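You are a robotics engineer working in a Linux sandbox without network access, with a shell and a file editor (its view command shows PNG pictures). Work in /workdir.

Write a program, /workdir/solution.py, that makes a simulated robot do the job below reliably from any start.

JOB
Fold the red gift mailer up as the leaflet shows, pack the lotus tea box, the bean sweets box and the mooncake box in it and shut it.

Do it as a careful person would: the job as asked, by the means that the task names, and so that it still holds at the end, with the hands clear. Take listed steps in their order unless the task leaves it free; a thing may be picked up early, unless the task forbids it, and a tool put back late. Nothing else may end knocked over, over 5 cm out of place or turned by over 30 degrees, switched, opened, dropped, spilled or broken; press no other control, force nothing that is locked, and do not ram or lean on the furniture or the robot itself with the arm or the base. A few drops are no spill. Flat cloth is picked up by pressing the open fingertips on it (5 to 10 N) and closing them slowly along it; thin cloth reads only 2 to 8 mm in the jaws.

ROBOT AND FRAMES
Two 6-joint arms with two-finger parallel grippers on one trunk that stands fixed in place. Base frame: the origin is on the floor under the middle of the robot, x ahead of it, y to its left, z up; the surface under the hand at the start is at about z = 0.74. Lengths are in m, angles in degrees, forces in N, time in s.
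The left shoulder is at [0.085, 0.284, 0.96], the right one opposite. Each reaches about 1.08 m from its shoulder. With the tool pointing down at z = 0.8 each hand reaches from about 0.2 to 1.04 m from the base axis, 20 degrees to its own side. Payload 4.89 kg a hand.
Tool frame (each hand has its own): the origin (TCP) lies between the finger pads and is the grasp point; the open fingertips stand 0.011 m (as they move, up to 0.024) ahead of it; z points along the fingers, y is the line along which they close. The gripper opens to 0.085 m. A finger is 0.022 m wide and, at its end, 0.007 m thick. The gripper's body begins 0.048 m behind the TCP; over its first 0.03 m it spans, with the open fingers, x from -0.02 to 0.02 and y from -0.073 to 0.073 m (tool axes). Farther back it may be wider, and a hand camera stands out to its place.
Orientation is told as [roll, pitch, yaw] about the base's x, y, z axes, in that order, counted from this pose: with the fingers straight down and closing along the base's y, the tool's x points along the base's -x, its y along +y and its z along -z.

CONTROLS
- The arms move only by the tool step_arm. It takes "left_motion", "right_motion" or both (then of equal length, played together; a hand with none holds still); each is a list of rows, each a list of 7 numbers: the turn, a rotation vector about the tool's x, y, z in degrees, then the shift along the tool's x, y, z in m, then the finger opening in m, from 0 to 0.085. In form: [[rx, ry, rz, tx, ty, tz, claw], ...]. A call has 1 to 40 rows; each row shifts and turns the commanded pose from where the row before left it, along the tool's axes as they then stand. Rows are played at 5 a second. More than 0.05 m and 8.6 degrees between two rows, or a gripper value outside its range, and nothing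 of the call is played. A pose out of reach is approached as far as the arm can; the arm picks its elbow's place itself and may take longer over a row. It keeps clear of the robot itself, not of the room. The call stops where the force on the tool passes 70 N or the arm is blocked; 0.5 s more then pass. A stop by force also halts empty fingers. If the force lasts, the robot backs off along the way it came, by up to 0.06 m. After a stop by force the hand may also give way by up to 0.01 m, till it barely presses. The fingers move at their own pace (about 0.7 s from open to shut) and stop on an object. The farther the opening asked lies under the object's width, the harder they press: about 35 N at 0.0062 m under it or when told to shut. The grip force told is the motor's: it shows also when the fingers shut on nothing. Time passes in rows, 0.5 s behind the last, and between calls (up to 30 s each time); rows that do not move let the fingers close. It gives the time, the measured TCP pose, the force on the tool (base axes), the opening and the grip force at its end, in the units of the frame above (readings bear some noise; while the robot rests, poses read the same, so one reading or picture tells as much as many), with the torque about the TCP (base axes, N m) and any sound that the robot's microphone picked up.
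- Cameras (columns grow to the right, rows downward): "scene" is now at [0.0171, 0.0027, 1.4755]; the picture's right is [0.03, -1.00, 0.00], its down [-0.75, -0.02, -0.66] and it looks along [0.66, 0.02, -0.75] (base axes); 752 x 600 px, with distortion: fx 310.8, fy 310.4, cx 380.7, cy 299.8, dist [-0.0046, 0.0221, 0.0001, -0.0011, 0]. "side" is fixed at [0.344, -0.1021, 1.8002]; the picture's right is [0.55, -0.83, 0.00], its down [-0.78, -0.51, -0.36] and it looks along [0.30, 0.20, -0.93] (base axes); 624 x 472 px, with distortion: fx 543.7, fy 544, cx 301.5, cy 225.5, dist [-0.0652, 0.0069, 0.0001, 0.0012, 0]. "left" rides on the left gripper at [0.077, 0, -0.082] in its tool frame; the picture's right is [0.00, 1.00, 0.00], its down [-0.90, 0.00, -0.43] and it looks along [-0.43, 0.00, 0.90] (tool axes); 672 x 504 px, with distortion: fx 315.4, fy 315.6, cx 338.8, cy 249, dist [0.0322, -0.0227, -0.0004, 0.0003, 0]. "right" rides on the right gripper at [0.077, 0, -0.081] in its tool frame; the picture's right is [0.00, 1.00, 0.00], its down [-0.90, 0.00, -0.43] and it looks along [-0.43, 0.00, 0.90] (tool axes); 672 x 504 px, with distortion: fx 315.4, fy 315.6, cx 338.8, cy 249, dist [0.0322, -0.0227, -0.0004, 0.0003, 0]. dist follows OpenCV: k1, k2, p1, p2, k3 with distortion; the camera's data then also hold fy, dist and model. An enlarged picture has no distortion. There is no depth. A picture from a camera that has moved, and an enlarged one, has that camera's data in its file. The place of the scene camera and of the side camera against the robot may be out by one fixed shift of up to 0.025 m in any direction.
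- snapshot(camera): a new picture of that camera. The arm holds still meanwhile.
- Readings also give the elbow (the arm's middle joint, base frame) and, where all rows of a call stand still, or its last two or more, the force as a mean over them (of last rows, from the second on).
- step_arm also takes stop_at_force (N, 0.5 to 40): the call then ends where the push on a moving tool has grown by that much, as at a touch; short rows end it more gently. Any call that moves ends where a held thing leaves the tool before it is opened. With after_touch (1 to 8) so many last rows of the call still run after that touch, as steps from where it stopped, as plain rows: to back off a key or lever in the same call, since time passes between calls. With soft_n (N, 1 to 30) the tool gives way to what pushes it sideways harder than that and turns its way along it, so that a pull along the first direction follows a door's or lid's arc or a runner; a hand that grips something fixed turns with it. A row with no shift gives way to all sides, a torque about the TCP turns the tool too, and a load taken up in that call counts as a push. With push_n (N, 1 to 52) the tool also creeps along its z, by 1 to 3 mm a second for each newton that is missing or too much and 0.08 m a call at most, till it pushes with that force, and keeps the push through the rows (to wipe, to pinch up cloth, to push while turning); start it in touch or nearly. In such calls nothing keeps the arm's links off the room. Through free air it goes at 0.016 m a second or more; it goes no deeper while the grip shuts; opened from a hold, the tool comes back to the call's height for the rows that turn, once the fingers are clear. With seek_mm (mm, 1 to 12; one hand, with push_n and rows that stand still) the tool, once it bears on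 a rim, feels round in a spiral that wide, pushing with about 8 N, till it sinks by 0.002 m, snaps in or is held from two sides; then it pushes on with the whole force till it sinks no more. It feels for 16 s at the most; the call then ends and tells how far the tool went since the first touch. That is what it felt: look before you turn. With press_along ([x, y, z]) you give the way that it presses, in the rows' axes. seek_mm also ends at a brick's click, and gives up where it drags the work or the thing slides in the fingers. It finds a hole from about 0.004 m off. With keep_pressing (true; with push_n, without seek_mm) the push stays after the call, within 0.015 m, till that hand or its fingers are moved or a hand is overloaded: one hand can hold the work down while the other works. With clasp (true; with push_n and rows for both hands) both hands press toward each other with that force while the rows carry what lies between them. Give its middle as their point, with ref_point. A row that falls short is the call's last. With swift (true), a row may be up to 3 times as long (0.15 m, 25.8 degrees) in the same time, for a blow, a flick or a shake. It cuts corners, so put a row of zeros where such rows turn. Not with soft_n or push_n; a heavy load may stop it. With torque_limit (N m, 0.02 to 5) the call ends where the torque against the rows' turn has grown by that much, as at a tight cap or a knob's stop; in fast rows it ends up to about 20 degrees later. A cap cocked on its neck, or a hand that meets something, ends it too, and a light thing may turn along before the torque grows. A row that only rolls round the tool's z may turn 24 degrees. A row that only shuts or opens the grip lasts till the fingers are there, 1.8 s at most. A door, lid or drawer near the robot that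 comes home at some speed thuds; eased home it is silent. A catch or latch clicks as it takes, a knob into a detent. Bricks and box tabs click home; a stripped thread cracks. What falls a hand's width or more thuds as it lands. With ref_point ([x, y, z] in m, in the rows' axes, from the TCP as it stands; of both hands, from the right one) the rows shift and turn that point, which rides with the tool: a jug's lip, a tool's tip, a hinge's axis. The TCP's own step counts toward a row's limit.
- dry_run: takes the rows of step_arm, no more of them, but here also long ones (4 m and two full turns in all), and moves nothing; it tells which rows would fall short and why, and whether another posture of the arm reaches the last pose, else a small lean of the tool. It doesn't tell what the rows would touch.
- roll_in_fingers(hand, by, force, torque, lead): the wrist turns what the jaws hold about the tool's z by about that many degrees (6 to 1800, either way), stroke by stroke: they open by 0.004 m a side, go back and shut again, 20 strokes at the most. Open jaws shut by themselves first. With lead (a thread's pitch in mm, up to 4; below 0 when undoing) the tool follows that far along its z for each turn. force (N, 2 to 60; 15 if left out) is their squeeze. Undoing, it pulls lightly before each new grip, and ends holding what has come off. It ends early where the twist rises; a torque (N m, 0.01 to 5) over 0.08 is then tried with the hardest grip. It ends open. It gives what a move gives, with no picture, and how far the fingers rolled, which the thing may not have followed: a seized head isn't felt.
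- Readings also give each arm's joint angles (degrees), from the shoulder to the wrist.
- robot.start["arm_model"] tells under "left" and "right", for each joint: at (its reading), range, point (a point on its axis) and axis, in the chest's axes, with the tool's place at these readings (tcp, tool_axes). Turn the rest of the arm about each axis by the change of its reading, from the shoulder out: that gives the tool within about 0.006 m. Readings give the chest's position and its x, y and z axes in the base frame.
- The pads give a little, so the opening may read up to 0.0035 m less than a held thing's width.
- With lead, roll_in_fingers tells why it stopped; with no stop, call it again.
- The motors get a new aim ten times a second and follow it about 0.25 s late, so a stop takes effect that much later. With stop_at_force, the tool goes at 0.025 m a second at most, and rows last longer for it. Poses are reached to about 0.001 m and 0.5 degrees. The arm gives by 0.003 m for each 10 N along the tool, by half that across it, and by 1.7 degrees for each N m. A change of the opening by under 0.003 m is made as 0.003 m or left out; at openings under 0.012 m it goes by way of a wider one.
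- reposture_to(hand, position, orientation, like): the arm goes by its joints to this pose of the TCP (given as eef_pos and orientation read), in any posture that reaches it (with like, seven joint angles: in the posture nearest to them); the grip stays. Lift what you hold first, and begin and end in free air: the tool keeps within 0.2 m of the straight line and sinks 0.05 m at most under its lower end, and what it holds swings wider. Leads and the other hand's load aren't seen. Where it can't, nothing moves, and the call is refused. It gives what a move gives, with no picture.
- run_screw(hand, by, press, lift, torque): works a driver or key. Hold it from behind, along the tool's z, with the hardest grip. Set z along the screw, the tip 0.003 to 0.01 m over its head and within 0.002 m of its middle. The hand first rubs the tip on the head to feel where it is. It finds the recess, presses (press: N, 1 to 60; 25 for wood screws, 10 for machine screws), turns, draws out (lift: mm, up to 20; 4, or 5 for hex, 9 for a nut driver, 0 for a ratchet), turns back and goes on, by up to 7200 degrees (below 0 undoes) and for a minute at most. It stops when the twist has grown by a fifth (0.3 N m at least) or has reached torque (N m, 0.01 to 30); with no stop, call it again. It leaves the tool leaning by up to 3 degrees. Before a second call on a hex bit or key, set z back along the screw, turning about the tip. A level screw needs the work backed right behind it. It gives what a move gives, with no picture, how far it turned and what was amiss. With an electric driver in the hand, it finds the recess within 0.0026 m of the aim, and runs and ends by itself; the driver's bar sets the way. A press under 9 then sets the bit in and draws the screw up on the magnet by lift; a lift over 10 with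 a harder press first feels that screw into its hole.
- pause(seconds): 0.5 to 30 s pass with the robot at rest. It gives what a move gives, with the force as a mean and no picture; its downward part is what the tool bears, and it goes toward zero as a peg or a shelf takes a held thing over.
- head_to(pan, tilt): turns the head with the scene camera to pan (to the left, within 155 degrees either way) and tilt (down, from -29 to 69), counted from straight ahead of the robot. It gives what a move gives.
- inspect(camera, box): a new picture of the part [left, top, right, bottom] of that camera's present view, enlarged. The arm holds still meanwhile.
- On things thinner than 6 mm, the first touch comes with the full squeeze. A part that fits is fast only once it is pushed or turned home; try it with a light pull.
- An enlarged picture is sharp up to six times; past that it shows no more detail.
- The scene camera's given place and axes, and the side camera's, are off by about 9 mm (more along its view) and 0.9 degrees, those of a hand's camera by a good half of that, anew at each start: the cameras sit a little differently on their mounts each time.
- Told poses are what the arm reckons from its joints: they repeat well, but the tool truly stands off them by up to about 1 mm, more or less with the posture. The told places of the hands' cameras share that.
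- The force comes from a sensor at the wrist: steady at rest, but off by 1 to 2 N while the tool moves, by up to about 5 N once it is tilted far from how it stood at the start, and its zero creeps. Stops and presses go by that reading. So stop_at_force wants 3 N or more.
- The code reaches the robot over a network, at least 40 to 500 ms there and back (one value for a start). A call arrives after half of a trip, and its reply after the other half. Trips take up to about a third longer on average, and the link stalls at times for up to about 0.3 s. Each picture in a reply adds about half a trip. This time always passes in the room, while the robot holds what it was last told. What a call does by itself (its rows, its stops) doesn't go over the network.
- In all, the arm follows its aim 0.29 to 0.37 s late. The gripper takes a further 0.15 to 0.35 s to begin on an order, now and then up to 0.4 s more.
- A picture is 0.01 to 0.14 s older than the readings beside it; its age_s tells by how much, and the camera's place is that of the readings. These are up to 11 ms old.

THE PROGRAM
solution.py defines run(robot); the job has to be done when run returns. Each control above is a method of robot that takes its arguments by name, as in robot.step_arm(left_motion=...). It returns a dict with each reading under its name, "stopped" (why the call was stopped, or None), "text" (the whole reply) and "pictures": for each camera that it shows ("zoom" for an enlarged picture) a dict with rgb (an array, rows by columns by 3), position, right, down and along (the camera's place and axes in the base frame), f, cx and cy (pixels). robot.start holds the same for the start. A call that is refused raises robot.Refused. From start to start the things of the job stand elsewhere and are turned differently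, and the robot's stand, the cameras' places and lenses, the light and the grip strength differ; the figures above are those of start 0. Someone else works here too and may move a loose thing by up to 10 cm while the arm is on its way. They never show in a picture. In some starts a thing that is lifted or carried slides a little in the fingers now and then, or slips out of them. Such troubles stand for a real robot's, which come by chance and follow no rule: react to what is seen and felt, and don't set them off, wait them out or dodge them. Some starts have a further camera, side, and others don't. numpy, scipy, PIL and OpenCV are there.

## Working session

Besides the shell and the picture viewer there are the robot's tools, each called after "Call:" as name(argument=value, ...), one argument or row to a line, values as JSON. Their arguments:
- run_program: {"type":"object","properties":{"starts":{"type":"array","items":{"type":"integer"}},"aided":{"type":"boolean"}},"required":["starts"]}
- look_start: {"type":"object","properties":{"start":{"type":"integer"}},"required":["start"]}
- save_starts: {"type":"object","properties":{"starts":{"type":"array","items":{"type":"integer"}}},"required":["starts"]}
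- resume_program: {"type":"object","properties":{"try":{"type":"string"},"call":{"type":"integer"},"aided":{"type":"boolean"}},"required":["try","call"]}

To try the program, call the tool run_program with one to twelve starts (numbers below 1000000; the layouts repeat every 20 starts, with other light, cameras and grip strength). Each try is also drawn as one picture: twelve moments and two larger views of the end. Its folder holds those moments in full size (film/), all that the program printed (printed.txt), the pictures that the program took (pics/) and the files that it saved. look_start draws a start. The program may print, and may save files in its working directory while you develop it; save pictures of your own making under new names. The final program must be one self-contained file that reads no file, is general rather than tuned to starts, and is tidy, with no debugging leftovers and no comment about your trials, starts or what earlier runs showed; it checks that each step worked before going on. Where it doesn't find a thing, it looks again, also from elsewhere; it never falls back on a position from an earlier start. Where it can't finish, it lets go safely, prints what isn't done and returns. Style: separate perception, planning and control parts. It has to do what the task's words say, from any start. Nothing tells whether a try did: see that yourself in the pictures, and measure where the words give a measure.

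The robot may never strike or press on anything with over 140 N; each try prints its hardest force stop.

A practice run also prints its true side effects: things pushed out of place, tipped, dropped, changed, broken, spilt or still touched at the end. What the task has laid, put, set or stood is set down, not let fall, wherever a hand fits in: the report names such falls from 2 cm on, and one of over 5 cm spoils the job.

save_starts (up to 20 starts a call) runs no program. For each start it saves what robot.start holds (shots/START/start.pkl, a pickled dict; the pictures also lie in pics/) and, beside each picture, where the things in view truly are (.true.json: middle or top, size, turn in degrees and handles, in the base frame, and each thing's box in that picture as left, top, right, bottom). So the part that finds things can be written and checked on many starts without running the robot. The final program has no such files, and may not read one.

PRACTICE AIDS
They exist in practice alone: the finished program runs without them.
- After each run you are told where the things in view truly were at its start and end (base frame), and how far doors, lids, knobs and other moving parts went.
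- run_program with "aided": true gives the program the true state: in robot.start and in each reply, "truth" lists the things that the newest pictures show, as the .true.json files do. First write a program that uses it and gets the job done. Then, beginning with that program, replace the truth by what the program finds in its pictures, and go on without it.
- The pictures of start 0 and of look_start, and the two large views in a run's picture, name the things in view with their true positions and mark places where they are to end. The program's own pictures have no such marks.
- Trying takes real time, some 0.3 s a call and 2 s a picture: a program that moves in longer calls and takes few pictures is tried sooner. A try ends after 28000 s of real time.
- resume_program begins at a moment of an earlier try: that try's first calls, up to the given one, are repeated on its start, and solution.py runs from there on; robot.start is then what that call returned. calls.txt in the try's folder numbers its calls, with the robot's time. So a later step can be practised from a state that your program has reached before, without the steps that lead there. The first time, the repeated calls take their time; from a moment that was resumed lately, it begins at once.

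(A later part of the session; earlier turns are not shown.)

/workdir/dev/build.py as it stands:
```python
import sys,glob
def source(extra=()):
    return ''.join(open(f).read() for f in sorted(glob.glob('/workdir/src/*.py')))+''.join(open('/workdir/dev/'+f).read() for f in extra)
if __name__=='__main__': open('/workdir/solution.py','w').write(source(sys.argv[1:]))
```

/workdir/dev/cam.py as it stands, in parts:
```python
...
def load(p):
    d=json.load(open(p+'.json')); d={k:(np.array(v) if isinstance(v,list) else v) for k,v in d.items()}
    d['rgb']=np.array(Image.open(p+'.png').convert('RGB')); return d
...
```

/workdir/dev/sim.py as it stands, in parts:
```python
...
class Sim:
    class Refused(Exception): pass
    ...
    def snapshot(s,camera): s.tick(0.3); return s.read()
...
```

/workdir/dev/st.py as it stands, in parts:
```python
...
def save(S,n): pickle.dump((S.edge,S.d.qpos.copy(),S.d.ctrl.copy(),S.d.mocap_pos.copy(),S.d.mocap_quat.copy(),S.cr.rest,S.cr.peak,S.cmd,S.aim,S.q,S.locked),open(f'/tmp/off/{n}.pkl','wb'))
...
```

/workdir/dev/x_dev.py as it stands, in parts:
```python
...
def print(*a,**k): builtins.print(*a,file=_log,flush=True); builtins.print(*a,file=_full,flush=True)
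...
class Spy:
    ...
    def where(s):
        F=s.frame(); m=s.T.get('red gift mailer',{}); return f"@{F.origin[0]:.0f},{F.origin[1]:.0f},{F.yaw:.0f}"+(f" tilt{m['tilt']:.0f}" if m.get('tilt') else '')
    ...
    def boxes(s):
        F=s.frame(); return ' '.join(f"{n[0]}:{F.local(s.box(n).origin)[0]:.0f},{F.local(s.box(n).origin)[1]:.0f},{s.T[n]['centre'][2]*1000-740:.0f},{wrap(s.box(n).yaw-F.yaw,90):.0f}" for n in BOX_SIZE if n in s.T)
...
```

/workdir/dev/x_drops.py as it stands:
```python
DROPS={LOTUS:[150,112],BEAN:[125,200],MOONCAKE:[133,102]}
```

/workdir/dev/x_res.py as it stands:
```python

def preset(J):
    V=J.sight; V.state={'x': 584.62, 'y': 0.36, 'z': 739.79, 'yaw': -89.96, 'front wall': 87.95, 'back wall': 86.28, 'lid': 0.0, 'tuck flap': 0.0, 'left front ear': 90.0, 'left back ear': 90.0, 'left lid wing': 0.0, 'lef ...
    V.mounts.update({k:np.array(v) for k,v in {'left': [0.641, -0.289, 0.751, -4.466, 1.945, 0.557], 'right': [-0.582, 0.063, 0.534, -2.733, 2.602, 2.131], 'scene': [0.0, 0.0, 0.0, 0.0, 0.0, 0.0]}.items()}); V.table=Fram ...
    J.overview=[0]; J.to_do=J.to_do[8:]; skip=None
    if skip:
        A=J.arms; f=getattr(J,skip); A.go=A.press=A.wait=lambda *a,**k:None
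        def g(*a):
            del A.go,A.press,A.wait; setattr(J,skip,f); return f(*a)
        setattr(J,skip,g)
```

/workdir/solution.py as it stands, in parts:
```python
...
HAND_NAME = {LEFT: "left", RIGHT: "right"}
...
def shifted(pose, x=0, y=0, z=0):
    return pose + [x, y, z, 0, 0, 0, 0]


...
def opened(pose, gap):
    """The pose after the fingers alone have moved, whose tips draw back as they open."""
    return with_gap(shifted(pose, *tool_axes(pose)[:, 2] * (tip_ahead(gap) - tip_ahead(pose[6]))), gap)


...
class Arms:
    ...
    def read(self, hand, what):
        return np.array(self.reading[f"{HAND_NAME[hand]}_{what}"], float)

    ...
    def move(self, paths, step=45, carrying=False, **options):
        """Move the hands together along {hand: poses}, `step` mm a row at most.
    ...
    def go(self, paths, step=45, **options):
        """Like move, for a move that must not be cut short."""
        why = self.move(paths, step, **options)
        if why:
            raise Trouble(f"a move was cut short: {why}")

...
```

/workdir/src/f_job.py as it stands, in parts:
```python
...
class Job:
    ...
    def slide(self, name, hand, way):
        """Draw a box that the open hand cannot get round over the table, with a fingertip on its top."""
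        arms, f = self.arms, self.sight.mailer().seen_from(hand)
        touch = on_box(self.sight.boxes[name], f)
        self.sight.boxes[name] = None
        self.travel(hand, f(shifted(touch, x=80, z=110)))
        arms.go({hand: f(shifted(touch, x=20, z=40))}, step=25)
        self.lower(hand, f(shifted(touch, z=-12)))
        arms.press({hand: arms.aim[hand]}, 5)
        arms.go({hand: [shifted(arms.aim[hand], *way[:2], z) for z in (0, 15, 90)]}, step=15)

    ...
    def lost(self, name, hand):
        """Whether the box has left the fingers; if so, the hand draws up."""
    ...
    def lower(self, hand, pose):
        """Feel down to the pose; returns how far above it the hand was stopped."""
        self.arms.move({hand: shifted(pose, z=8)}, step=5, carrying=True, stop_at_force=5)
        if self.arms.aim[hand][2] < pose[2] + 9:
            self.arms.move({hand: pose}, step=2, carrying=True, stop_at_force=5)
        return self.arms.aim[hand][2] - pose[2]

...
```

```bash
cd /workdir; cat src/c_vision.py
```

```text
# ---------------------------------------------------------------- perception

TABLE_TINT = (-0.23, -0.27)    # logarithms of its red and its blue over its green


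class Picture:
    """A camera picture.  `mount` corrects the camera's told place: a turn and a shift in its own axes."""

    def __init__(self, camera, data, mount):
        self.camera, self.mount = camera, mount
        self.told_position = np.array(data["position"], float) * 1000
        u, _, v = np.linalg.svd(np.array([data["right"], data["down"], data["along"]], float))
        self.told_axes = u @ v
        self.focal = np.array([data["f"], data.get("fy", data["f"])], float)
        self.centre = np.array([data["cx"], data["cy"]], float)
        self.distortion = np.array(data.get("dist", np.zeros(5)), float)
        self.rgb = cv2.GaussianBlur(np.asarray(data["rgb"], np.float32), (0, 0), 0.6)
        red, green, _ = np.moveaxis(self.rgb, 2, 0)
        self.excess = red - green
        self.redness = self.excess / (red + green + 20)
        evidence = np.where(self.redness > 0.2, 1, -0.7 * (green > 60)).astype(np.float32)   # a dark hand hides things
        self.evidence = cv2.resize(evidence, None, fx=0.5, fy=0.5, interpolation=cv2.INTER_AREA)

    def masks(self, dimmest, glow=0.0):
        """Masks of the table's green, the card's red, the hands' dark grey and each box's own colour.

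        `glow` allows for the red light that the card casts.
        """
        logs = np.log(self.rgb + dimmest / 6)
        tint = logs[..., ::2] - logs[..., 1:2] - TABLE_TINT
        table = (np.abs(tint).max(2) < 0.16) & (self.rgb[..., 1] > 60)
        brightness = 130
        if table.sum() > 2000:
            tint, brightness = tint - np.median(tint[table], 0), np.median(self.rgb[table, 1])
        red, blue = np.moveaxis(tint, 2, 0)
        lit = self.rgb.max(2) > dimmest
        grey = (np.abs(red - 0.2) < 0.16) & (np.abs(blue - 0.2) < 0.26) & (self.rgb[..., 1] < 0.65 * brightness)
        return {"table": lit & (np.abs(tint).max(2) < 0.14), "card": (self.redness > 0.2) & (blue > -0.35),
                "dark": ~lit | grey,
                LOTUS: (self.rgb[..., 1] > 0.8 * dimmest) & (red < 0.02) & (blue < -0.18),
                BEAN: lit & (red < 0.12 + glow) & (blue > 0.43 - glow),
                MOONCAKE: lit & (np.abs(red - 0.48) < 0.22) & (blue < -0.35)}

    @cached_property
    def colours(self):
        return self.masks(dimmest=45)

    def colours_within(self, *solids):
        """The masks for a shady part of the picture, where all the solids (given by their corners) show."""
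        window = np.ones(self.redness.shape, bool)
        for corners in solids:
            outline = cv2.convexHull(self.project(corners).astype(np.int32))
            window &= cv2.fillConvexPoly(np.zeros(window.shape, np.uint8), outline, 1) > 0
        colours = {key: mask & window for key, mask in self.masks(dimmest=18, glow=0.11).items() if key != "table"}
        return {**colours, "dark": ~window | (self.rgb.max(2) < 14)}

    def place(self):
        return self.told_position + self.mount[3:] @ self.told_axes, turn(self.mount[:3], 1) @ self.told_axes

    def project(self, points):
        position, axes = self.place()
        q = (np.asarray(points) - position) @ axes.T
        x, y = np.moveaxis(np.clip(q[..., :2] / np.maximum(q[..., 2:], 1), -1.6, 1.6), -1, 0)
        k1, k2, p1, p2, k3 = self.distortion
        r = np.minimum(x * x + y * y, 2.5)
        radial = 1 + r * (k1 + r * (k2 + r * k3))
        bent = np.stack([x * radial + 2 * p1 * x * y + p2 * (r + 2 * x * x),
                         y * radial + 2 * p2 * x * y + p1 * (r + 2 * y * y)], -1)
        return self.centre + self.focal * bent

    def rays(self, pixels):
        flat = ((np.asarray(pixels, float) - self.centre) / self.focal).reshape(-1, 1, 2)
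        flat = cv2.undistortPoints(flat, np.eye(3), self.distortion).reshape(-1, 2)
        return np.c_[flat, np.ones(len(flat))] @ self.place()[1]

    def on_level(self, pixels, z):
        """Where the pixels' rays meet the level plane at the height z."""
        position, rays = self.place()[0], self.rays(pixels)
        return position + rays * ((z - position[2]) / np.minimum(rays[:, 2], -1e-3))[:, None]

    def shows(self, pixels, margin=4):
        return np.all((pixels > margin) & (pixels < np.array(self.excess.shape[::-1]) - 1 - margin), -1)

    @staticmethod
    def sample(image, pixels):
        pixels = pixels.astype(np.float32)
        return cv2.remap(image, pixels[..., 0], pixels[..., 1], cv2.INTER_LINEAR, borderMode=cv2.BORDER_REPLICATE)

    def profiles(self, image, pixels, normals, offsets):
        return self.sample(image, pixels[:, None] + normals[:, None] * offsets[None, :, None])


def peaks(strength, offsets):
    """The offset, finer than the grid, and the height of each row's highest peak."""
    rows, i = np.arange(len(strength)), strength[:, 1:-1].argmax(1) + 1
    before, top, after = strength[rows, i - 1], strength[rows, i], strength[rows, i + 1]
    nudge = np.clip(0.5 * (before - after) / np.minimum(before - 2 * top + after, -1e-6), -0.5, 0.5)
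    return offsets[i] + nudge * (offsets[1] - offsets[0]), top


def gauss_newton_step(values, spreads, prior, residuals, scale):
    """Improve `values` (a list of (container, key)) on robustly weighted residuals and a Gaussian prior."""
    now = residuals()
    jacobian = np.zeros((len(now), len(values)))
    for i, (holder, key) in enumerate(values):
        holder[key] += 0.05
        jacobian[:, i] = (residuals() - now) / 0.05
        holder[key] -= 0.05
    drift = np.array([holder[key] for holder, key in values]) - prior
    step = np.zeros(len(values))
    for _ in range(4):
        weights = 1 / (1 + ((now + jacobian @ step) / scale) ** 2) ** 2 / 4
        step = -np.linalg.solve(jacobian.T @ (jacobian * weights[:, None]) + np.diag(spreads ** -2.0),
                                jacobian.T @ (now * weights) + drift / spreads ** 2)
    for (holder, key), change in zip(values, step):
        holder[key] += change


def card_depths(placed, origin, rays):
    """For each panel and ray, the multiple of the ray at which it meets the panel, or infinity."""
    depths = np.full((len(PANELS), len(rays)), np.inf)
    for row, (name, panel) in zip(depths, PANELS.items()):
        axes, offset = placed[name]
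        start, ways = (origin - offset) @ axes, rays @ axes
        depth = -start[2] / np.where(np.abs(ways[:, 2]) < 1e-9, 1e-9, ways[:, 2])
        inside = ((start + ways * depth[:, None]) @ panel.normals.T <= panel.reaches + 0.7).all(1) & (depth > 0)
        row[inside] = depth[inside]
    return depths


class Marks:
    """The points of the mailer that should show in a picture, on its outline or on a pale line."""

    def __init__(self, picture, state):
        self.picture = picture
        placed, eye = placed_panels(state), picture.place()[0]
        groups = [(name, panel.rim, panel.rim_normals, False) for name, panel in PANELS.items()]
        groups.append(("floor", SLOTS, np.tile([1.0, 0, 0], (len(SLOTS), 1)), True))
        panel, flat, spot, across, line, usable = map(np.concatenate, zip(*(
            self.candidates(placed, eye, state["z"], *group) for group in groups)))
        pixels = picture.project(spot)
        usable &= picture.shows(pixels)
        panel, flat, spot, across, line, pixels = (a[usable] for a in (panel, flat, spot, across, line, pixels))
        normals = picture.project(spot + across) - pixels
        normals /= np.maximum(np.linalg.norm(normals, axis=1), 1e-9)[:, None]
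        pixel_size = (np.linalg.norm(spot - eye, axis=1) / picture.focal[0])[:, None]
        depths = card_depths(placed, eye, spot - eye)
        depths[panel, np.arange(len(panel))] = np.inf
        hidden = depths.min(0) < 0.985
        backed, fronted = (np.isfinite(card_depths(placed, eye, spot + across * pixel_size * k - eye)).any(0)
                           for k in (4, -2.5))
        keep = ~hidden & fronted & (line | ~backed)
        self.panel, self.flat, self.normals, self.line = panel[keep], flat[keep], normals[keep], (line & backed)[keep]
        self.across = across[keep]

    @staticmethod
    def candidates(placed, eye, table, name, rim, rim_normals, slot):
        axes, offset = placed[name]
        view = (eye - offset) @ axes - rim
        view /= np.linalg.norm(view, axis=1)[:, None]
        facing, cut_facing = view[:, 2], (view * rim_normals).sum(1)
        pale = np.abs(rim_normals[:, 1]) > 0.5     # cuts across the flutes are cream, cuts along them red
        line = slot | pale & (cut_facing > 0.45) & ((rim @ axes[2] + offset[2]) > table + 12)
        depth = np.where(line, 0, np.where((cut_facing > 0) & ~pale, -1, 1) * np.sign(facing) * CARD / 2)
        flat = rim + depth[:, None] * [0, 0, 1]
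        across = np.cross(np.cross(rim_normals, (0, 0, 1)), view)
        across *= np.sign((across * rim_normals).sum(1))[:, None]
        across /= np.maximum(np.linalg.norm(across, axis=1), 1e-9)[:, None]
        usable = line | (np.abs(facing) > 0.15)
        index = np.full(len(rim), list(PANELS).index(name))
        return index, flat, flat @ axes.T + offset, across @ axes.T, line, usable

    def pixels(self, placed):
        axes, offsets = map(np.array, zip(*placed.values()))
        return self.picture.project(np.einsum("nij,nj->ni", axes[self.panel], self.flat) + offsets[self.panel])

    def seek(self, placed, reach):
        """Look along each mark's normal for its edge or line."""
        pixels, picture = self.pixels(placed), self.picture
        self.found, self.targets = np.zeros(len(pixels), bool), pixels
        if not len(pixels):
            return
        offsets = steps(-reach, reach, 0.5)

        def at(image, shift):
            return picture.profiles(image, pixels, self.normals, offsets + shift)

        inner, outer = at(picture.redness, -2.5), at(picture.redness, 2.5)
        fall = (at(picture.excess, -0.75) - at(picture.excess, 0.75)) / 25
        edge = np.minimum(fall, 1 + fall / 10) * (inner > 0.17) * (outer < 0.15) * (inner - outer > 0.13)
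        inner, outer = at(picture.redness, -3.5), at(picture.redness, 3.5)
        dip = (np.minimum(inner, outer) - (at(picture.redness, -0.7) + at(picture.redness, 0.7)) / 2) / 0.15
        line = np.minimum(dip, 1 + dip / 10) * (np.minimum(inner, outer) > 0.2)
        strength = np.where(self.line[:, None], line, edge) * (1 - 0.03 * (offsets / reach) ** 2)
        offset, height = peaks(strength, offsets)
        self.found = (height > 0.35) & (np.abs(offset) < reach - 0.6)
        self.targets = pixels + self.normals * offset[:, None]

    def misfit(self, placed):
        return ((self.pixels(placed) - self.targets) * self.normals).sum(1)[self.found]


def fit_mailer(pictures, state, spreads, mounts=(), reaches=(12, 8, 5, 3, 3, 3)):
    """Refine the state's entries named in `spreads`, and the given mounts, on the pictures' edges.

    Returns the share of the marks that show where they should.
    """
    values = [(state, key) for key in spreads] + [(mount, i) for mount in mounts for i in range(6)]
    sigmas = np.array(list(spreads.values()) + [0.6, 0.6, 0.6, 5, 5, 5] * len(mounts), float)
    prior = np.array([state[key] for key in spreads] + [0] * 6 * len(mounts), float)

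    def residuals():
        placed = placed_panels(state)
        return np.concatenate([m.misfit(placed) for m in marks])

    for reach in reaches:
        marks = [Marks(picture, state) for picture in pictures]
        for m in marks:
            m.seek(placed_panels(state), reach)
        gauss_newton_step(values, sigmas, prior, residuals, max(1.2, reach / 2.5))
    return np.sum(np.abs(residuals()) < 1.5) / max(sum(len(m.panel) for m in marks), 100)


def find_table_edge(pictures, z):
    """The table's near edge as a frame: x along the edge to the right, y onto the table."""
    xs, ys = steps(150, 800, 1), steps(-450, 450, 10)
    grid = np.stack([*np.meshgrid(xs, ys), np.full((len(ys), len(xs)), z)], -1)
    points = []
    for picture in pictures:
        pixels = picture.project(grid)
        seen = cv2.erode(picture.shows(pixels).astype(np.uint8), np.ones((1, 25), np.uint8)) > 0
        redness = picture.sample(picture.redness, pixels)
        mean = cv2.blur(redness, (9, 1))
        before, after = np.roll(mean, 7, 1), np.roll(mean, -7, 1)
        lit = cv2.erode(picture.sample(picture.rgb[..., 1].copy(), pixels), np.ones((1, 25), np.uint8)) > 45
        fall = (np.roll(redness, 1, 1) - np.roll(redness, -1, 1)) * (
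            seen & lit & (before - after > 0.07) & (after < -0.05) & (np.abs(before - 0.05) < 0.1))
        x, height = peaks(fall, xs)
        points += [(a, b) for a, b, h in zip(x, ys, height) if h > 0.012]
    points = np.array(points).reshape(-1, 2)
    lines = [(x - slope * y, slope) for x, y in points[::3] for slope in steps(-0.06, 0.06, 0.01)]
    near = max((np.abs(points[:, 0] - x - slope * points[:, 1]) < 3 for x, slope in lines), key=np.sum, default=[])
    if np.sum(near) < 12:
        return None
    slope, x = np.polyfit(points[near, 1], points[near, 0], 1)
    return Frame((x, 0, z), -90 - np.degrees(slope))


def overlap(pictures, state):
    """How well the mailer's silhouette covers what is red and spares what is not."""
    placed = placed_panels(state)
    outlines = [panel.outline @ placed[name][0].T + placed[name][1] for name, panel in PANELS.items()]
    ends = np.cumsum([len(outline) for outline in outlines])[:-1]
    total = 0.0
    for picture in pictures:
        mask = np.zeros(picture.evidence.shape, np.uint8)
        for polygon in np.split(((picture.project(np.vstack(outlines)) - 0.5) * 4).astype(np.int32), ends):
            cv2.fillConvexPoly(mask, polygon, 1, cv2.LINE_8, 3)
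        total += cv2.mean(picture.evidence, mask)[0] * cv2.countNonZero(mask)
    return total


def climb(rate, state, strides, halvings=2):
    """The best rating that is reached by steps from the state, and the state that has it."""
    best = rate(state)
    for scale in 0.5 ** np.arange(halvings + 1):
        improved = True
        while improved:
            improved = False
            for key, stride in strides.items():
                for change in (stride * scale, -stride * scale):
                    trial = {**state, key: state[key] + change}
                    score = rate(trial)
                    if score > best:
                        best, state, improved = score, trial, True
                        break
    return best, state


def search_mailer(pictures, state):
    """The mailer's place, sought at every turn round the largest patch of red."""
    patches = []
    for picture in pictures:
        red = cv2.morphologyEx((picture.redness > 0.2).astype(np.uint8), cv2.MORPH_OPEN, np.ones((5, 5), np.uint8))
        _, _, stats, middles = cv2.connectedComponentsWithStats(red)
        patches += [(area, picture.on_level([middle], state["z"])[0])
                    for area, middle in zip(stats[1:, cv2.CC_STAT_AREA], middles[1:])]
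    if not patches:
        raise Trouble("the mailer is not in sight")
    middle = max(patches, key=lambda patch: patch[0])[1]
    rate, trials = partial(overlap, pictures), []
    for yaw in range(-180, 180, 20):
        x, y, _ = middle - turn_z(yaw) @ (0, 45, 0)
        trials.append(climb(rate, {**state, "x": x, "y": y, "yaw": yaw}, {"x": 24, "y": 24, "yaw": 8}, 1))
    return climb(rate, max(trials, key=lambda trial: trial[0])[1], {"x": 6, "y": 6, "yaw": 2}, 1)[1]


def box_cover(picture, image, state):
    """The sum of the image over a box's silhouette, and the silhouette's area."""
    outline = cv2.convexHull(picture.project(Box(**state).corners()).astype(np.float32))[:, 0]
    low = np.clip(outline.min(0).astype(int) - 1, 0, np.array(image.shape[::-1]) - 2)
    part = image[low[1]:max(int(outline[:, 1].max()), low[1]) + 2, low[0]:max(int(outline[:, 0].max()), low[0]) + 2]
    mask = np.zeros(part.shape, np.uint8)
    cv2.fillConvexPoly(mask, np.round((outline - low) * 8).astype(np.int32), 255, cv2.LINE_AA, 3)
    return float(np.sum(part * mask)) / 255, max(cv2.contourArea(outline), 1)


def fit_box(picture, colours, name, z):
    """The named box as the picture shows it, standing at the height z, and how well it shows; or None."""
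    own = cv2.morphologyEx(colours[name].astype(np.uint8), cv2.MORPH_OPEN, np.ones((2, 2), np.uint8))
    other = np.any([colours[key] for key in colours if key not in (name, "dark")], 0)
    face = cv2.morphologyEx((~other & ~colours["dark"]).astype(np.uint8), cv2.MORPH_CLOSE, np.ones((5, 5), np.uint8))
    if name == MOONCAKE:     # it has no white face, unlike its neighbours
        other |= face > 0
        face &= cv2.morphologyEx(cv2.dilate(own, None), cv2.MORPH_CLOSE, np.ones((15, 15), np.uint8))
    evidence = np.where(face, 0.8 + 0.4 * own, -1.0 * other).astype(np.float32)
    _, _, stats, middles = cv2.connectedComponentsWithStats(own)
    width, length, height = BOX_SIZE[name]

    def rate(state):
        return box_cover(picture, evidence, state)[0]

    found = []
    for i in np.argsort(-stats[1:, cv2.CC_STAT_AREA])[:3] + 1:
        x, y, _ = spot = picture.on_level([middles[i]], z + height)[0]
        pixel_size = np.linalg.norm(spot - picture.place()[0]) / picture.focal[0]
        if pixel_size > 2.2 or stats[i, cv2.CC_STAT_AREA] * pixel_size ** 2 < 90:
            continue
        fits = []
        for size, weight in (((width, length, height), 1), ((height, length, width), 0.88),
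                             ((height, width, length), 0.85)):
            trials = [climb(rate, {"x": x, "y": y, "z": z, "yaw": yaw, "size": size}, {"x": 10, "y": 10, "yaw": 12}, 1)
                      for yaw in range(0, 180, 45)]
            score, state = climb(rate, max(trials, key=lambda trial: trial[0])[1], {"x": 2, "y": 2, "yaw": 3}, 3)
            fits.append((score * weight, state))
        state = max(fits, key=lambda fit: fit[0])[1]
        score, area = box_cover(picture, evidence, state)
        with_margin = box_cover(picture, evidence, {**state, "size": np.add(state["size"], (20, 20, 0))})[0]
        coloured = box_cover(picture, own.astype(np.float32), state)[0]
        if score > 0.55 * area and with_margin < 0.85 * score and coloured > 0.05 * area:
            found.append((Box(**state), score / area))
    return max(found, key=lambda fit: fit[1], default=None)


def bare(picture, spot, radius):
    """Whether the picture shows nothing but the table round the spot."""
    disc = [(r * cos(a), r * sin(a), 0) for r in steps(0, radius, 15) for a in range(0, 360, 15)]
    pixels, table = picture.project(spot + disc), picture.colours["table"].astype(np.float32)
    return picture.shows(pixels).all() and picture.sample(table, pixels[None]).mean() > 0.97


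class Sight:
    """Takes pictures and keeps what they tell about the table, the mailer and the boxes."""

    def __init__(self, robot):
        self.robot = robot
        self.mounts = {camera: np.zeros(6) for camera in ("left", "right", "scene")}
        self.state = {"x": 0.0, "y": 0.0, "z": 740.0, "yaw": 0.0, **{name: 0.0 for name in PANELS if name != "floor"}}
        self.fixed = set()       # creases that are locked in place
        self.table = None
        self.boxes = {}

    def picture(self, camera):
        return Picture(camera, self.robot.snapshot(camera=camera)["pictures"][camera], self.mounts[camera])

    def hand_pictures(self):
        return [self.picture(camera) for camera in HAND_NAME.values()]

    def mailer(self):
        return Frame([self.state[key] for key in "xyz"], self.state["yaw"])

    def angle(self, panel):
        return self.state[panel]

    def expect_at(self, place):
        self.state.update(x=place.origin[0], y=place.origin[1], yaw=place.yaw)

    def lock(self, angles):
        self.state.update(angles)
        self.fixed.update(angles)

    def glance(self):
        """Find the blank and the table's edge roughly, with the head's camera."""
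        scene = [self.picture("scene")]
        self.state = search_mailer(scene, self.state)
        self.table = find_table_edge(scene, self.state["z"])
        return self.table is not None

    def calibrate(self, pictures):
        """Fit the hand cameras' mounts together with the flat blank's place, then find the table's edge."""
        self.state = climb(partial(overlap, pictures), self.state, {"x": 12, "y": 12, "yaw": 3})[1]
        support = fit_mailer(pictures, self.state, {"x": 20, "y": 20, "yaw": 5, "z": 0.25},
                             [self.mounts[camera] for camera in HAND_NAME.values()], (14, 12, 8, 5, 3, 3, 3))
        table = find_table_edge([p for p in pictures if self.table.local(p.place()[0])[1] > 30], self.state["z"])
        self.table = table or self.table
        return support > 0.6 and table is not None

    def look(self, expected):
        """Follow the mailer with both hand cameras; `expected` holds the angles of newly folded creases."""
        pictures = self.hand_pictures()
        rate = partial(overlap, pictures)
        loose = [name for name in PANELS if name not in self.fixed and (self.state.get(name) or name in expected)]
        state = {**self.state, **expected}
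        for _ in range(2):
            state = climb(rate, state, {"x": 12, "y": 12, "yaw": 4})[1]
            for name, angle in expected.items():
                best = max(({**state, name: other} for other in steps(0, 100, 10)), key=rate)
                if rate(best) > rate(state) + 60:
                    state = best
            state = climb(rate, state, {"x": 3, "y": 3, "yaw": 1, **dict.fromkeys(expected, 6)}, 1)[1]
            if fit_mailer(pictures, state, {"x": 5, "y": 5, "yaw": 2, **dict.fromkeys(loose, 6)}) > 0.45:
                self.state = state
                return True
            state = search_mailer(pictures, state)
        return False

    def inside(self, box):
        x, y, _ = np.abs(self.mailer().local(box.origin))
        return x < HALF_WIDTH - 15 and y < HALF_DEPTH - 8 and self.angle("front wall") > 45

    def beside(self, box):
        """Whether a box lies so near the folded mailer that the open hand would hit that."""
        x, y, _ = np.abs(self.mailer().local(box.origin))
        return x < HAND_ROOM and y < 170 and self.angle("front wall") > 45

    def others(self, name):
        return [box for key, box in self.boxes.items() if box and key != name]

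    def find_box(self, name, pictures):
        """The named box on the table as the pictures show it best, or None."""
        fits = [fit_box(picture, picture.colours, name, self.state["z"]) for picture in pictures]
        fits = [fit for fit in fits if fit and self.table.local(fit[0].origin)[1] > 0]
        self.boxes[name] = max(fits, key=lambda fit: fit[1])[0] if fits else None
        return self.boxes[name]

    def packed_box(self, name, picture):
        """The named box as it lies in the mailer, or None."""
        room, opening = (self.mailer().point(CUBE * size + (0, 0, z)) for size, z in
                         (((166, 108, 30), CARD), ((166, 104, 0), HEIGHT + CARD)))
        fit = fit_box(picture, picture.colours_within(room, opening), name, self.state["z"] + CARD)
        self.boxes[name] = fit[0] if fit and self.inside(fit[0]) else None
        return self.boxes[name]
```

```bash
cd /workdir; ls runs/034_start80 | head -40; ls runs/034_start80/pics | wc -l; grep -n "DROP" runs/034_start80/full.txt; awk 'NR>=1 && NR<=110' runs/034_start80/full.txt | cut -c1-190
```

```text
box_003.pkl
box_005.pkl
box_017.pkl
box_023.pkl
box_031.pkl
box_033.pkl
box_045.pkl
box_051.pkl
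box_060.pkl
box_069.pkl
box_077.pkl
box_087.pkl
box_097.pkl
box_106.pkl
box_116.pkl
box_124.pkl
box_133.pkl
box_143.pkl
box_152.pkl
box_161.pkl
box_169.pkl
box_183.pkl
box_193.pkl
box_203.pkl
box_211.pkl
box_219.pkl
box_228.pkl
box_237.pkl
box_246.pkl
box_256.pkl
box_264.pkl
box_273.pkl
box_286.pkl
box_295.pkl
box_304.pkl
box_312.pkl
box_320.pkl
box_329.pkl
box_338.pkl
box_351.pkl
210
16:DROP lotus tea box 150 l:149,-13,10,-1 b:-380,-4,9,0 m:-418,116,11,16 0
42:DROP lotus tea box 112 l:115,-9,22,-1 b:-380,-4,9,0 m:-418,116,11,16 90
  calib edge 481.9 -90.0
-- pack the lotus tea box
#1 t460  @585,0,-90 rwt85 lwt83 rfe90 lfe90 row90 low90 riw94 liw96 rbe90 lbe90
  box lotu [ 663. -399.  740.] 90 (45, 80, 20) err [0.9 0.8]
#4 t463 R 399,77,73.9 F-1,-0,0 w85 @585,0,-90 
  box lotu [ 663. -400.  740.] 90 (45, 80, 20) err [1.1 0.3]
#6 t465 R 399,77,39.4 F-2,0,0 w75 @585,0,-90 
#7 t467 R 399,77,11.1 F-0,-0,-0 w75 @585,0,-90 
#8 t469 R 399,77,5.0 F-0,-0,0 w51 @585,0,-90 
#9 t471 R 399,77,3.8 F-0,-1,0 w44 @585,0,-90 
#10 t473 R 399,77,3.8 F-0,-1,0 w44 @585,0,-90 fw89 bw89
#11 t477 R 150,-12,81.4 F-0,-0,-1 w44 @585,0,-90 
#12 t478 R 150,-12,82.7 F1,0,0 w52 @585,0,-90 
The lotus tea box slipped out of the fingers.
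#13 t480 R 150,-12,152.7 F0,-0,-0 w52 @585,0,-90 
DROP lotus tea box 150 l:149,-13,10,-1 b:-380,-4,9,0 m:-418,116,11,16 0
#15 t482  @585,0,-90 
#16 t484 R -1,-11,99.9 F-1,-0,-0 w85 @585,0,-90 
  packed lotu none
#18 t487  @585,0,-90 
  look True 0.71 [-0.3 -0.4] 0.0 
#21 t490  @585,0,-90 
  box lotu [ 573. -148.  740.] 88 (45, 80, 20) err [0.7 0.8]
#24 t496 R 221,-12,135.3 F0,-1,2 @585,0,-90 
#25 t497 R 162,-13,65.3 F0,-1,1 @585,0,-90 
#26 t500 R 143,-12,26.5 F1,-1,2 @585,0,-90  stopped in row 10 (right hand): the force on the tool changed by as much as was asked; the commanded pose now lies on the row's line, as far along
#27 t501 R 143,-12,26.4 F1,-3,5 @585,0,-90 
#28 t505 R 276,-12,115.3 F0,-1,0 @585,0,-90 
#29 t510  @585,0,-90 
  box lotu [ 573. -275.  740.] 88 (45, 80, 20) err [ 1.1 -0.1]
#32 t513 R 276,-13,75.5 F-1,-1,-0 w85 @585,0,-90 
  box lotu [ 574. -275.  740.] 88 (45, 80, 20) err [ 2.1 -0.3]
#34 t515 R 276,-11,40.4 F-1,-0,-0 w75 @585,0,-90 
#35 t517 R 276,-11,12.6 F-1,-1,-1 w75 @585,0,-90 
#36 t519 R 276,-11,6.5 F-1,-1,-1 w51 @585,0,-90 
#37 t521 R 276,-11,5.3 F-1,-0,-1 w44 @585,0,-90 
#38 t523 R 276,-11,5.3 F-0,-1,-0 w44 @585,0,-90 
#39 t526 R 112,-8,82.0 F0,-1,-1 w44 @585,0,-90 
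#40 t528 R 113,-8,83.4 F0,-1,-0 w52 @585,0,-90 
The lotus tea box slipped out of the fingers.
#41 t529 R 113,-8,153.6 F-1,-1,-1 w52 @585,0,-90 
DROP lotus tea box 112 l:115,-9,22,-1 b:-380,-4,9,0 m:-418,116,11,16 90
#43 t532  @585,0,-90 
#44 t534 R -0,-10,99.7 F-0,-0,-1 w85 @585,0,-90 
  packed lotu none
#46 t536  @585,0,-90 
  look True 0.67 [-0.2 -0.3] 0.1 
#49 t539  @585,0,-90 
  box lotu [ 578. -103.  740.] 90 (45, 80, 20) err [ 1.7 11.9]
#52 t545 R 187,-7,136.3 F1,-0,1 @585,0,-90 
#53 t547 R 128,-8,65.3 F1,-1,1 @585,0,-90 
#54 t549 R 120,-8,48.7 F1,-1,3 @585,0,-90  stopped in row 6 (right hand): the force on the tool changed by as much as was asked; the commanded pose now lies on the row's line, as far along a
#55 t550 R 120,-8,48.2 F1,-2,6 @585,0,-90 
#56 t551 R 120,-7,47.9 F1,-2,7 @585,0,-90 
#57 t555 R 297,-7,135.6 F1,-0,0 @585,0,-90 
#58 t560  @585,0,-90 
  box lotu [ 578. -101.  740.] 89 (45, 80, 20) err [ 2.4 12.5]
#61 t566 R 188,-6,135.9 F0,-1,1 @585,0,-90 
#62 t567 R 127,-6,66.1 F1,-1,1 @585,0,-90 
#63 t569 R 119,-6,48.5 F1,-1,1 @585,0,-90  stopped in row 6 (right hand): the force on the tool changed by as much as was asked; the commanded pose now lies on the row's line, as far along a
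#64 t570 R 120,-6,47.6 F1,-1,3 @585,0,-90 
#65 t572 R 120,-6,47.1 F1,-2,5 @585,0,-90 
#66 t576 R 299,-6,135.9 F-0,-0,0 @585,0,-90 
#67 t580  @585,0,-90 
  box lotu [ 579. -101.  740.] -90 (45, 80, 20) err [ 1.7 12.3]
#70 t586 R 188,-6,136.5 F-0,-1,1 @585,0,-90 
#71 t588 R 129,-7,66.6 F0,-0,0 @585,0,-90 
#72 t590 R 120,-6,46.9 F0,-0,1 @585,0,-90  stopped in row 7 (right hand): the force on the tool changed by as much as was asked; the commanded pose now lies on the row's line, as far along a
#73 t591 R 120,-6,46.5 F1,-2,5 @585,0,-90 
#74 t596 R 300,-7,135.8 F0,-0,-0 @585,0,-90 
#75 t600  @585,0,-90 
  box lotu [580. -99. 740.] -90 (45, 80, 20) err [ 2.5 12.9]
#78 t606 R 188,-6,136.8 F0,-1,0 @585,0,-90 
#79 t608 R 128,-7,66.7 F1,-1,1 @585,0,-90 
#80 t610 R 119,-6,47.0 F0,-1,3 @585,0,-90  stopped in row 7 (right hand): the force on the tool changed by as much as was asked; the commanded pose now lies on the row's line, as far along a
#81 t611 R 119,-6,46.2 F2,-1,5 @585,0,-90 
#82 t612 R 120,-6,45.5 F1,-2,6 @585,0,-90 
#83 t613 R 120,-6,45.4 F2,-2,7 @585,0,-90 
#84 t618 R 300,-6,134.5 F2,-1,0 @585,0,-90 
#85 t622  @585,0,-90 
  box lotu [580. -98. 740.] -92 (45, 80, 20) err [ 2.2 12.8]
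#88 t628 R 187,-5,136.5 F0,-1,1 @585,0,-90 
#89 t630 R 128,-5,66.4 F1,-0,2 @585,0,-90 
#90 t632 R 118,-5,46.6 F0,-0,1 @585,0,-90  stopped in row 7 (right hand): the force on the tool changed by as much as was asked; the commanded pose now lies on the row's line, as far along a
#91 t633 R 120,-4,45.4 F2,-1,4 @585,0,-90 
#92 t634 R 119,-4,45.1 F1,-1,4 @585,0,-90 
#93 t636 R 119,-4,44.9 F2,-2,5 @585,0,-90 
#94 t640 R 302,-5,133.1 F1,-1,1 @585,0,-90 
#95 t645  @585,0,-90 
  box lotu [581. -96. 740.] 90 (45, 80, 20) err [ 2.8 12.7]
#98 t651 R 188,-5,136.2 F0,-1,1 @585,0,-90 
#99 t652 R 128,-5,65.6 F0,-0,1 @585,0,-90 
#100 t655 R 119,-4,45.3 F1,-1,0 @585,0,-90  stopped in row 7 (right hand): the force on the tool changed by as much as was asked; the commanded pose now lies on the row's line, as far along 
#101 t656 R 119,-4,44.4 F1,-1,4 @585,0,-90 
#102 t657 R 119,-4,44.4 F2,-1,4 @585,0,-90 
#103 t661 R 303,-5,132.7 F-0,-1,1 @585,0,-90 
#104 t666  @585,0,-90 
  box lotu [581. -95. 740.] -89 (45, 80, 20) err [ 2.3 12.8]
#107 t672 R 188,-4,135.7 F2,-1,0 @585,0,-90 
#108 t674 R 128,-5,65.9 F1,-1,1 @585,0,-90 
#109 t676 R 119,-4,43.3 F1,-1,1 @585,1,-90  stopped in row 7 (right hand): the force on the tool changed by as much as was asked; the commanded pose now lies on the row's line, as far along 
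#110 t677 R 120,-5,42.8 F2,-2,4 @585,1,-90 
#111 t678 R 120,-5,42.7 F1,-1,4 @585,1,-90 
#112 t679 R 120,-5,42.4 F2,-2,6 @585,1,-90 
#113 t684 R 304,-4,131.4 F-0,-1,0 @585,1,-90 
#114 t688  @585,1,-90 
  box lotu [583. -93. 740.] 92 (45, 80, 20) err [ 2.5 12.4]
#117 t694 R 188,-3,136.9 F1,-1,1 @585,1,-90 
#118 t696 R 129,-4,66.7 F1,-1,1 @585,1,-90 
#119 t698 R 119,-3,43.6 F1,-1,1 @585,2,-90  stopped in row 7 (right hand): the force on the tool changed by as much as was asked; the commanded pose now lies on the row's line, as far along 
```

```bash
cd /workdir; python3 - <<'E'
p='src/f_job.py'; s=open(p).read()
s=s.replace("""        arms.go({hand: f(shifted(touch, x=20, z=40))}, step=25)
        self.lower(hand, f(shifted(touch, z=-12)))""","""        arms.go({hand: f(shifted(touch, z=45))}, step=25)
        self.lower(hand, f(shifted(touch, z=-12)))""")
open(p,'w').write(s)
E
echo 'DROPS={LOTUS:[112],BEAN:[125,200],MOONCAKE:[133,102]}' > dev/x_drops.py
cat > dev/x9.py <<'E'
def tune(J):
    preset(J); J.to_do=J.to_do[:3]; drops=DROPS; real=J.carry; rs=J.slide; cnt=[0]
    def carry(name,hand,path):
        if len(path)==4 and drops.get(name):
            cnt[0]=0
            x=drops[name].pop(0); a,b=path[1],path[2]; p=a+(b-a)*(240-x)/(240-42)
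            J.arms.move({hand:[path[0],a,p]},step=30,carrying=True); J.arms.move({hand:[opened(p,p[6]+10)]*3}); r=J.lost(name,hand)
            J.robot.snapshot(camera=HAND_NAME[hand]); print('DROP',name,x,J.robot.boxes(),J.robot.T[name].get('tilt')); return not r
        return real(name,hand,path)
    def slide(name,hand,way):
        cnt[0]+=1
        if cnt[0]>5: J.to_do=J.to_do[:1]; raise J.robot.Refused('test: too many slides')
        rs(name,hand,way); J.robot.snapshot(camera=HAND_NAME[hand]); print('SLID',name,J.robot.boxes(),J.robot.T[name].get('tilt'),J.robot.where())
    J.carry=carry; J.slide=slide
E
python3 dev/build.py x_dev.py x_res.py x_drops.py x9.py; python3 -c "import ast;ast.parse(open('solution.py').read())"
```

```text
(no output)
```

Call:
resume_program(
  try="030_start80",
  call=239,
  aided=true,
)

```text
start 80: the program ran to its end; ended at 955 s after 306 calls; force stops 0; side effects: gift cake was dropped, not set down; mooncake box was let fall 7 cm into its place; picture: runs/035_start80/film.png
truly, at the start (base frame, m): red gift mailer middle [0.658, -0.042, 0.741], turned -13.0 degrees; lotus tea box middle [0.617, -0.332, 0.75], turned 144.0 degrees; red gift mailer inside top [0.659, -0.038, 0.743], turned -13.0 degrees; bean sweets box middle [0.698, 0.323, 0.749], turned 160.0 degrees; mooncake box middle [0.701, 0.418, 0.751], turned -164.0 degrees; red gift mailer left lid wing middle [0.596, 0.152, 0.741], turned to 0.0 degrees (shut 90.0, open 0.0); red gift mailer left front ear middle [0.526, -0.1, 0.741], turned to -0.0 degrees (shut 90.0, open 0.0); red gift mailer tuck flap middle [0.718, 0.208, 0.741], turned to -0.0 degrees (shut 90.0, open 0.0); red gift mailer left back ear middle [0.566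, 0.069, 0.741], turned to 0.0 degrees (shut 90.0, open 0.0); red gift mailer front wall middle [0.638, -0.128, 0.741], turned to 0.0 degrees (shut 90.0, open 0.0); red gift mailer lid middle [0.699, 0.127, 0.741], turned to -0.0 degrees (shut 90.0, open 0.0); red gift mailer left outer wall middle [0.536, -0.013, 0.741], turned to -0.0 degrees (shut 90.0, open 0.0); red gift mailer left wall top middle [0.503, -0.005, 0.741], turned to -0.0 degrees (shut 90.0, open 0.0); red gift mailer left inner wall middle [0.469, 0.003, 0.741], turned to -0.0 degrees (shut 90.0, open 0.0); red gift mailer back wall middle [0.679, 0.043, 0.741], turned to -0.0 degrees (shut 90.0, open 0.0); red gift mailer right front ear middle [0.75, -0.153, 0.741], turned to -0.0 degrees (shut 90.0, open 0.0)
truly, at the end (base frame, m): red gift mailer middle [0.585, -0.001, 0.741], turned -90.0 degrees; lotus tea box middle [0.585, -0.05, 0.753], turned -91.0 degrees; red gift mailer inside top [0.589, -0.001, 0.743], turned -90.0 degrees; bean sweets box middle [0.585, 0.05, 0.752], turned 91.0 degrees; mooncake box middle [0.574, 0.16, 0.751], turned 173.0 degrees; red gift mailer left lid wing middle [0.644, 0.104, 0.86], turned to 0.1 degrees (shut 90.0, open 0.0); red gift mailer right lid wing middle [0.644, -0.106, 0.86], turned to -0.6 degrees (shut 90.0, open 0.0); red gift mailer left wall top middle [0.585, 0.089, 0.805], turned to 82.9 degrees (shut 90.0, open 0.0); red gift mailer right wall top middle [0.585, -0.091, 0.805], turned to 85.0 degrees (shut 90.0, open 0.0); red gift mailer left outer wall middle [0.585, 0.092, 0.773], turned to 89.6 degrees (shut 90.0, open 0.0); red gift mailer right outer wall middle [0.585, -0.095, 0.773], turned to 89.6 degrees (shut 90.0, open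 0.0); red gift mailer left inner wall middle [0.585, 0.085, 0.774], turned to 96.4 degrees (shut 90.0, open 0.0); red gift mailer right inner wall middle [0.585, -0.088, 0.774], turned to 94.3 degrees (shut 90.0, open 0.0); red gift mailer left back ear middle [0.616, 0.089, 0.772], turned to 89.5 degrees (shut 90.0, open 0.0); red gift mailer right back ear middle [0.617, -0.091, 0.772], turned to 89.5 degrees (shut 90.0, open 0.0); red gift mailer tuck flap middle [0.646, -0.001, 0.942], turned to 1.3 degrees (shut 90.0, open 0.0)
truly, parts that move: red gift mailer left lid wing turns from 90 (shut) to 0 (open) degrees: 0 at the start, 0 to 0.1 on the way, 0.1 at the end; red gift mailer left front ear turns from 90 (shut) to 0 (open) degrees: -0 at the start, -0 to 89.5 on the way, 89.5 at the end; red gift mailer tuck flap turns from 90 (shut) to 0 (open) degrees: -0 at the start, -0 to 1.3 on the way, 1.3 at the end; red gift mailer left back ear turns from 90 (shut) to 0 (open) degrees: 0 at the start, 0 to 89.5 on the way, 89.5 at the end; red gift mailer front wall turns from 90 (shut) to 0 (open) degrees: 0 at the start, 0 to 89.3 on the way, 89.3 at the end; red gift mailer lid turns from 90 (shut) to 0 (open) degrees: -0 at the start, -1.1 to -0 on the way, -1.1 at the end; red gift mailer left outer wall turns from 90 (shut) to 0 (open) degrees: -0 at the start, -0 to 89.6 on the way, 89.6 at the end; red gift mailer left wall top turns from 90 (shut) to 0 (open) degrees: -0 at the start, -0 to 82.9 on the way, 82.9 at the end
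```

```bash
cd /workdir; cat runs/035_start80/log.txt | cut -c1-200; grep -n "DROP\|SLID" runs/035_start80/full.txt
```

```text
  calib edge 481.9 -90.0
The lotus tea box slipped out of the fingers.
DROP lotus tea box 112 l:119,-11,22,-1 b:-380,-4,9,0 m:-418,116,11,16 90
  packed lotu none
  box lotu [ 576. -107.  740.] 90 (45, 80, 20) err [ 2.3 12.3]
SLID lotus tea box l:152,-11,10,0 b:-380,-4,9,0 m:-418,116,11,16 180 @585,0,-90
SLID lotus tea box l:276,-10,10,-1 b:-380,-4,9,0 m:-418,116,11,16 180 @585,0,-90
#70 t580 lotus tea box: True F7 @585,-2,-90 rwt85 lwt83 row90 low90 riw94 liw96 rbe90 lbe90 bw89 fw89 rfe90 lfe90 l:48,-0,13,-1 b:-382,-4,9,0 m:-420,116,11,16 stopped in row 6 (right hand): the force 
The bean sweets box slipped out of the fingers.
DROP bean sweets box 125 l:48,-0,13,-1 b:-126,-9,9,2 m:-420,116,11,16 0
  packed bean none
SLID bean sweets box l:48,-0,13,-1 b:-276,-10,9,2 m:-420,116,11,16 0 @585,-2,-90
The bean sweets box slipped out of the fingers.
DROP bean sweets box 200 l:48,-0,13,-1 b:-201,-17,9,0 m:-420,116,11,16 0
  packed bean none
SLID bean sweets box l:48,-0,13,-1 b:-277,-16,9,0 m:-420,116,11,16 0 @585,-2,-90
#160 t729 bean sweets bo: True F7 @585,-1,-90  l:48,-0,13,-1 b:-52,0,12,1 m:-419,116,11,16 stopped in row 10 (left hand): the force on the tool changed by as much as was asked; the commanded pose now 
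The mooncake box slipped out of the fingers.
DROP mooncake box 133 l:48,-0,13,-1 b:-52,0,12,1 m:-132,-10,11,0 0
  packed moon none
SLID mooncake box l:48,-0,13,-1 b:-52,0,12,1 m:-275,-10,11,0 0 @585,-1,-90
The mooncake box slipped out of the fingers.
DROP mooncake box 102 l:49,-0,13,-1 b:-51,0,12,1 m:-161,-11,11,-7 180
  packed moon none
  box moon none
  box moon none
  box moon none
  box moon none
  packed moon none
#228 t834 mooncake box: X F6 @585,-1,-90  l:49,-0,13,-1 b:-51,0,12,1 m:-161,-11,11,-7 stopped in row 10 (left hand): the force on the tool changed by as much as was asked; the commanded pose now l
Could not pack the mooncake box: the mooncake box is not in sight
  box moon none
  box moon none
  box moon none
  box moon none
  packed moon none
#252 t865 mooncake box: X F2 @585,-1,-90  l:49,-0,13,-1 b:-51,0,12,1 m:-161,-11,11,-7
Could not pack the mooncake box: the mooncake box is not in sight
  box moon none
  box moon none
  box moon none
  box moon none
  packed moon none
#276 t895 mooncake box: X F2 @585,-1,-90  l:49,-0,13,-1 b:-51,0,12,1 m:-161,-11,11,-7
Could not pack the mooncake box: the mooncake box is not in sight
  box moon none
  box moon none
  box moon none
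  box moon none
  packed moon none
#300 t926 mooncake box: X F2 @585,-1,-90  l:49,-0,13,-1 b:-51,0,12,1 m:-161,-11,11,-7
Could not pack the mooncake box: the mooncake box is not in sight
left to do 1
end -1.1 1.3
16:DROP lotus tea box 112 l:119,-11,22,-1 b:-380,-4,9,0 m:-418,116,11,16 90
29:SLID lotus tea box l:152,-11,10,0 b:-380,-4,9,0 m:-418,116,11,16 180 @585,0,-90
37:SLID lotus tea box l:276,-10,10,-1 b:-380,-4,9,0 m:-418,116,11,16 180 @585,0,-90
82:DROP bean sweets box 125 l:48,-0,13,-1 b:-126,-9,9,2 m:-420,116,11,16 0
95:SLID bean sweets box l:48,-0,13,-1 b:-276,-10,9,2 m:-420,116,11,16 0 @585,-2,-90
109:DROP bean sweets box 200 l:48,-0,13,-1 b:-201,-17,9,0 m:-420,116,11,16 0
122:SLID bean sweets box l:48,-0,13,-1 b:-277,-16,9,0 m:-420,116,11,16 0 @585,-2,-90
172:DROP mooncake box 133 l:48,-0,13,-1 b:-52,0,12,1 m:-132,-10,11,0 0
185:SLID mooncake box l:48,-0,13,-1 b:-52,0,12,1 m:-275,-10,11,0 0 @585,-1,-90
199:DROP mooncake box 102 l:49,-0,13,-1 b:-51,0,12,1 m:-161,-11,11,-7 180
```

```bash
cd /workdir; ls runs/035_start80/box_*.pkl | tr '\n' ' '; sed -n 195,225p runs/035_start80/full.txt | cut -c1-150; python3 - <<'E'
import pickle,glob,numpy as np
from PIL import Image
fs=sorted(glob.glob('runs/035_start80/box_*.pkl'))
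ims=[]
for f in fs:
    n=int(f[-7:-4])
    if 212<=n<=226:
        D=pickle.load(open(f,'rb')); print(f,D['name'],list(D['pics']))
        if 'left' in D['pics']: ims.append(np.asarray(D['pics']['left']['rgb'],np.uint8))
print(len(ims))
ims=ims[:4]
while len(ims)<4: ims.append(ims[-1]*0)
Image.fromarray(np.vstack([np.hstack(ims[:2]),np.hstack(ims[2:4])])).save('/tmp/v.png')
E
```

```text
runs/035_start80/box_003.pkl runs/035_start80/box_005.pkl runs/035_start80/box_017.pkl runs/035_start80/box_023.pkl runs/035_start80/box_032.pkl runs/035_start80/box_041.pkl runs/035_start80/box_043.pkl runs/035_start80/box_055.pkl runs/035_start80/box_060.pkl runs/035_start80/box_067.pkl runs/035_start80/box_073.pkl runs/035_start80/box_075.pkl runs/035_start80/box_087.pkl runs/035_start80/box_093.pkl runs/035_start80/box_102.pkl runs/035_start80/box_104.pkl runs/035_start80/box_116.pkl runs/035_start80/box_122.pkl runs/035_start80/box_131.pkl runs/035_start80/box_133.pkl runs/035_start80/box_145.pkl runs/035_start80/box_150.pkl runs/035_start80/box_157.pkl runs/035_start80/box_163.pkl runs/035_start80/box_167.pkl runs/035_start80/box_169.pkl runs/035_start80/box_181.pkl runs/035_start80/box_187.pkl runs/035_start80/box_196.pkl runs/035_start80/box_198.pkl runs/035_start80/box_210.pkl runs/035_start80/box_216.pkl runs/035_start80/box_219.pkl runs/035_start80/box_222.pkl runs/035_start80/box_225.pkl runs/035_start80/box_228.pkl runs/035_start80/box_236.pkl runs/035_start80/box_240.pkl runs/035_start80/box_243.pkl runs/035_start80/box_246.pkl runs/035_start80/box_249.pkl runs/035_start80/box_252.pkl runs/035_start80/box_260.pkl runs/035_start80/box_264.pkl runs/035_start80/box_267.pkl runs/035_start80/box_270.pkl runs/035_start80/box_273.pkl runs/035_start80/box_276.pkl runs/035_start80/box_284.pkl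 runs/035_start80/box_288.pkl runs/035_start80/box_291.pkl runs/035_start80/box_294.pkl runs/035_start80/box_297.pkl runs/035_start80/box_300.pkl #204 t806 L -102,-7,87.6 F0,-1,-0 w52 @585,-1,-90 
#205 t808 L -102,-7,89.5 F-0,-1,0 w59 @585,-1,-90 
The mooncake box slipped out of the fingers.
#206 t809 L -102,-7,159.5 F0,-0,-0 w59 @585,-1,-90 
DROP mooncake box 102 l:49,-0,13,-1 b:-51,0,12,1 m:-161,-11,11,-7 180
#208 t812  @585,-1,-90 
#209 t814 L -0,-10,99.1 F-0,-0,0 w85 @585,-1,-90 
  packed moon none
#211 t817  @585,-1,-90 
  look True 0.70 [ 0.  -0.5] 0.2 
#214 t820  @585,-1,-90 
  box moon none
#217 t822  @585,-1,-90 
  box moon none
#220 t826  @585,-1,-90 
  box moon none
#223 t829  @585,-1,-90 
  box moon none
#226 t832  @585,-1,-90 
#227 t834 R -1,-11,100.8 F0,-1,-0 w85 @585,-1,-90 
  packed moon none
#228 t834 mooncake box: X F6 @585,-1,-90  l:49,-0,13,-1 b:-51,0,12,1 m:-161,-11,11,-7 stopped in row 10 (left hand): the force on the tool changed by 
Could not pack the mooncake box: the mooncake box is not in sight
#229 t837 R 0,-11,101.0 F0,-1,-1 w85 @585,-1,-90 
#230 t839 R 1,-11,171.1 F-0,-1,-1 w85 @585,-1,-90 
#231 t841  @585,-1,-90 
  look True 0.70 [ 0.1 -0.7] 0.1 
-- pack the mooncake box
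#234 t843  @585,-1,-90 
#235 t844 R 1,-11,98.4 F-1,-0,0 w85 @585,-1,-90 
  packed lotu [48.  2.  3.] (45, 80, 20) err [2.5 0.3]
runs/035_start80/box_216.pkl mooncake box ['left', 'right']
runs/035_start80/box_219.pkl mooncake box ['left', 'right']
runs/035_start80/box_222.pkl mooncake box ['left', 'right']
runs/035_start80/box_225.pkl mooncake box ['left', 'right']
4
```

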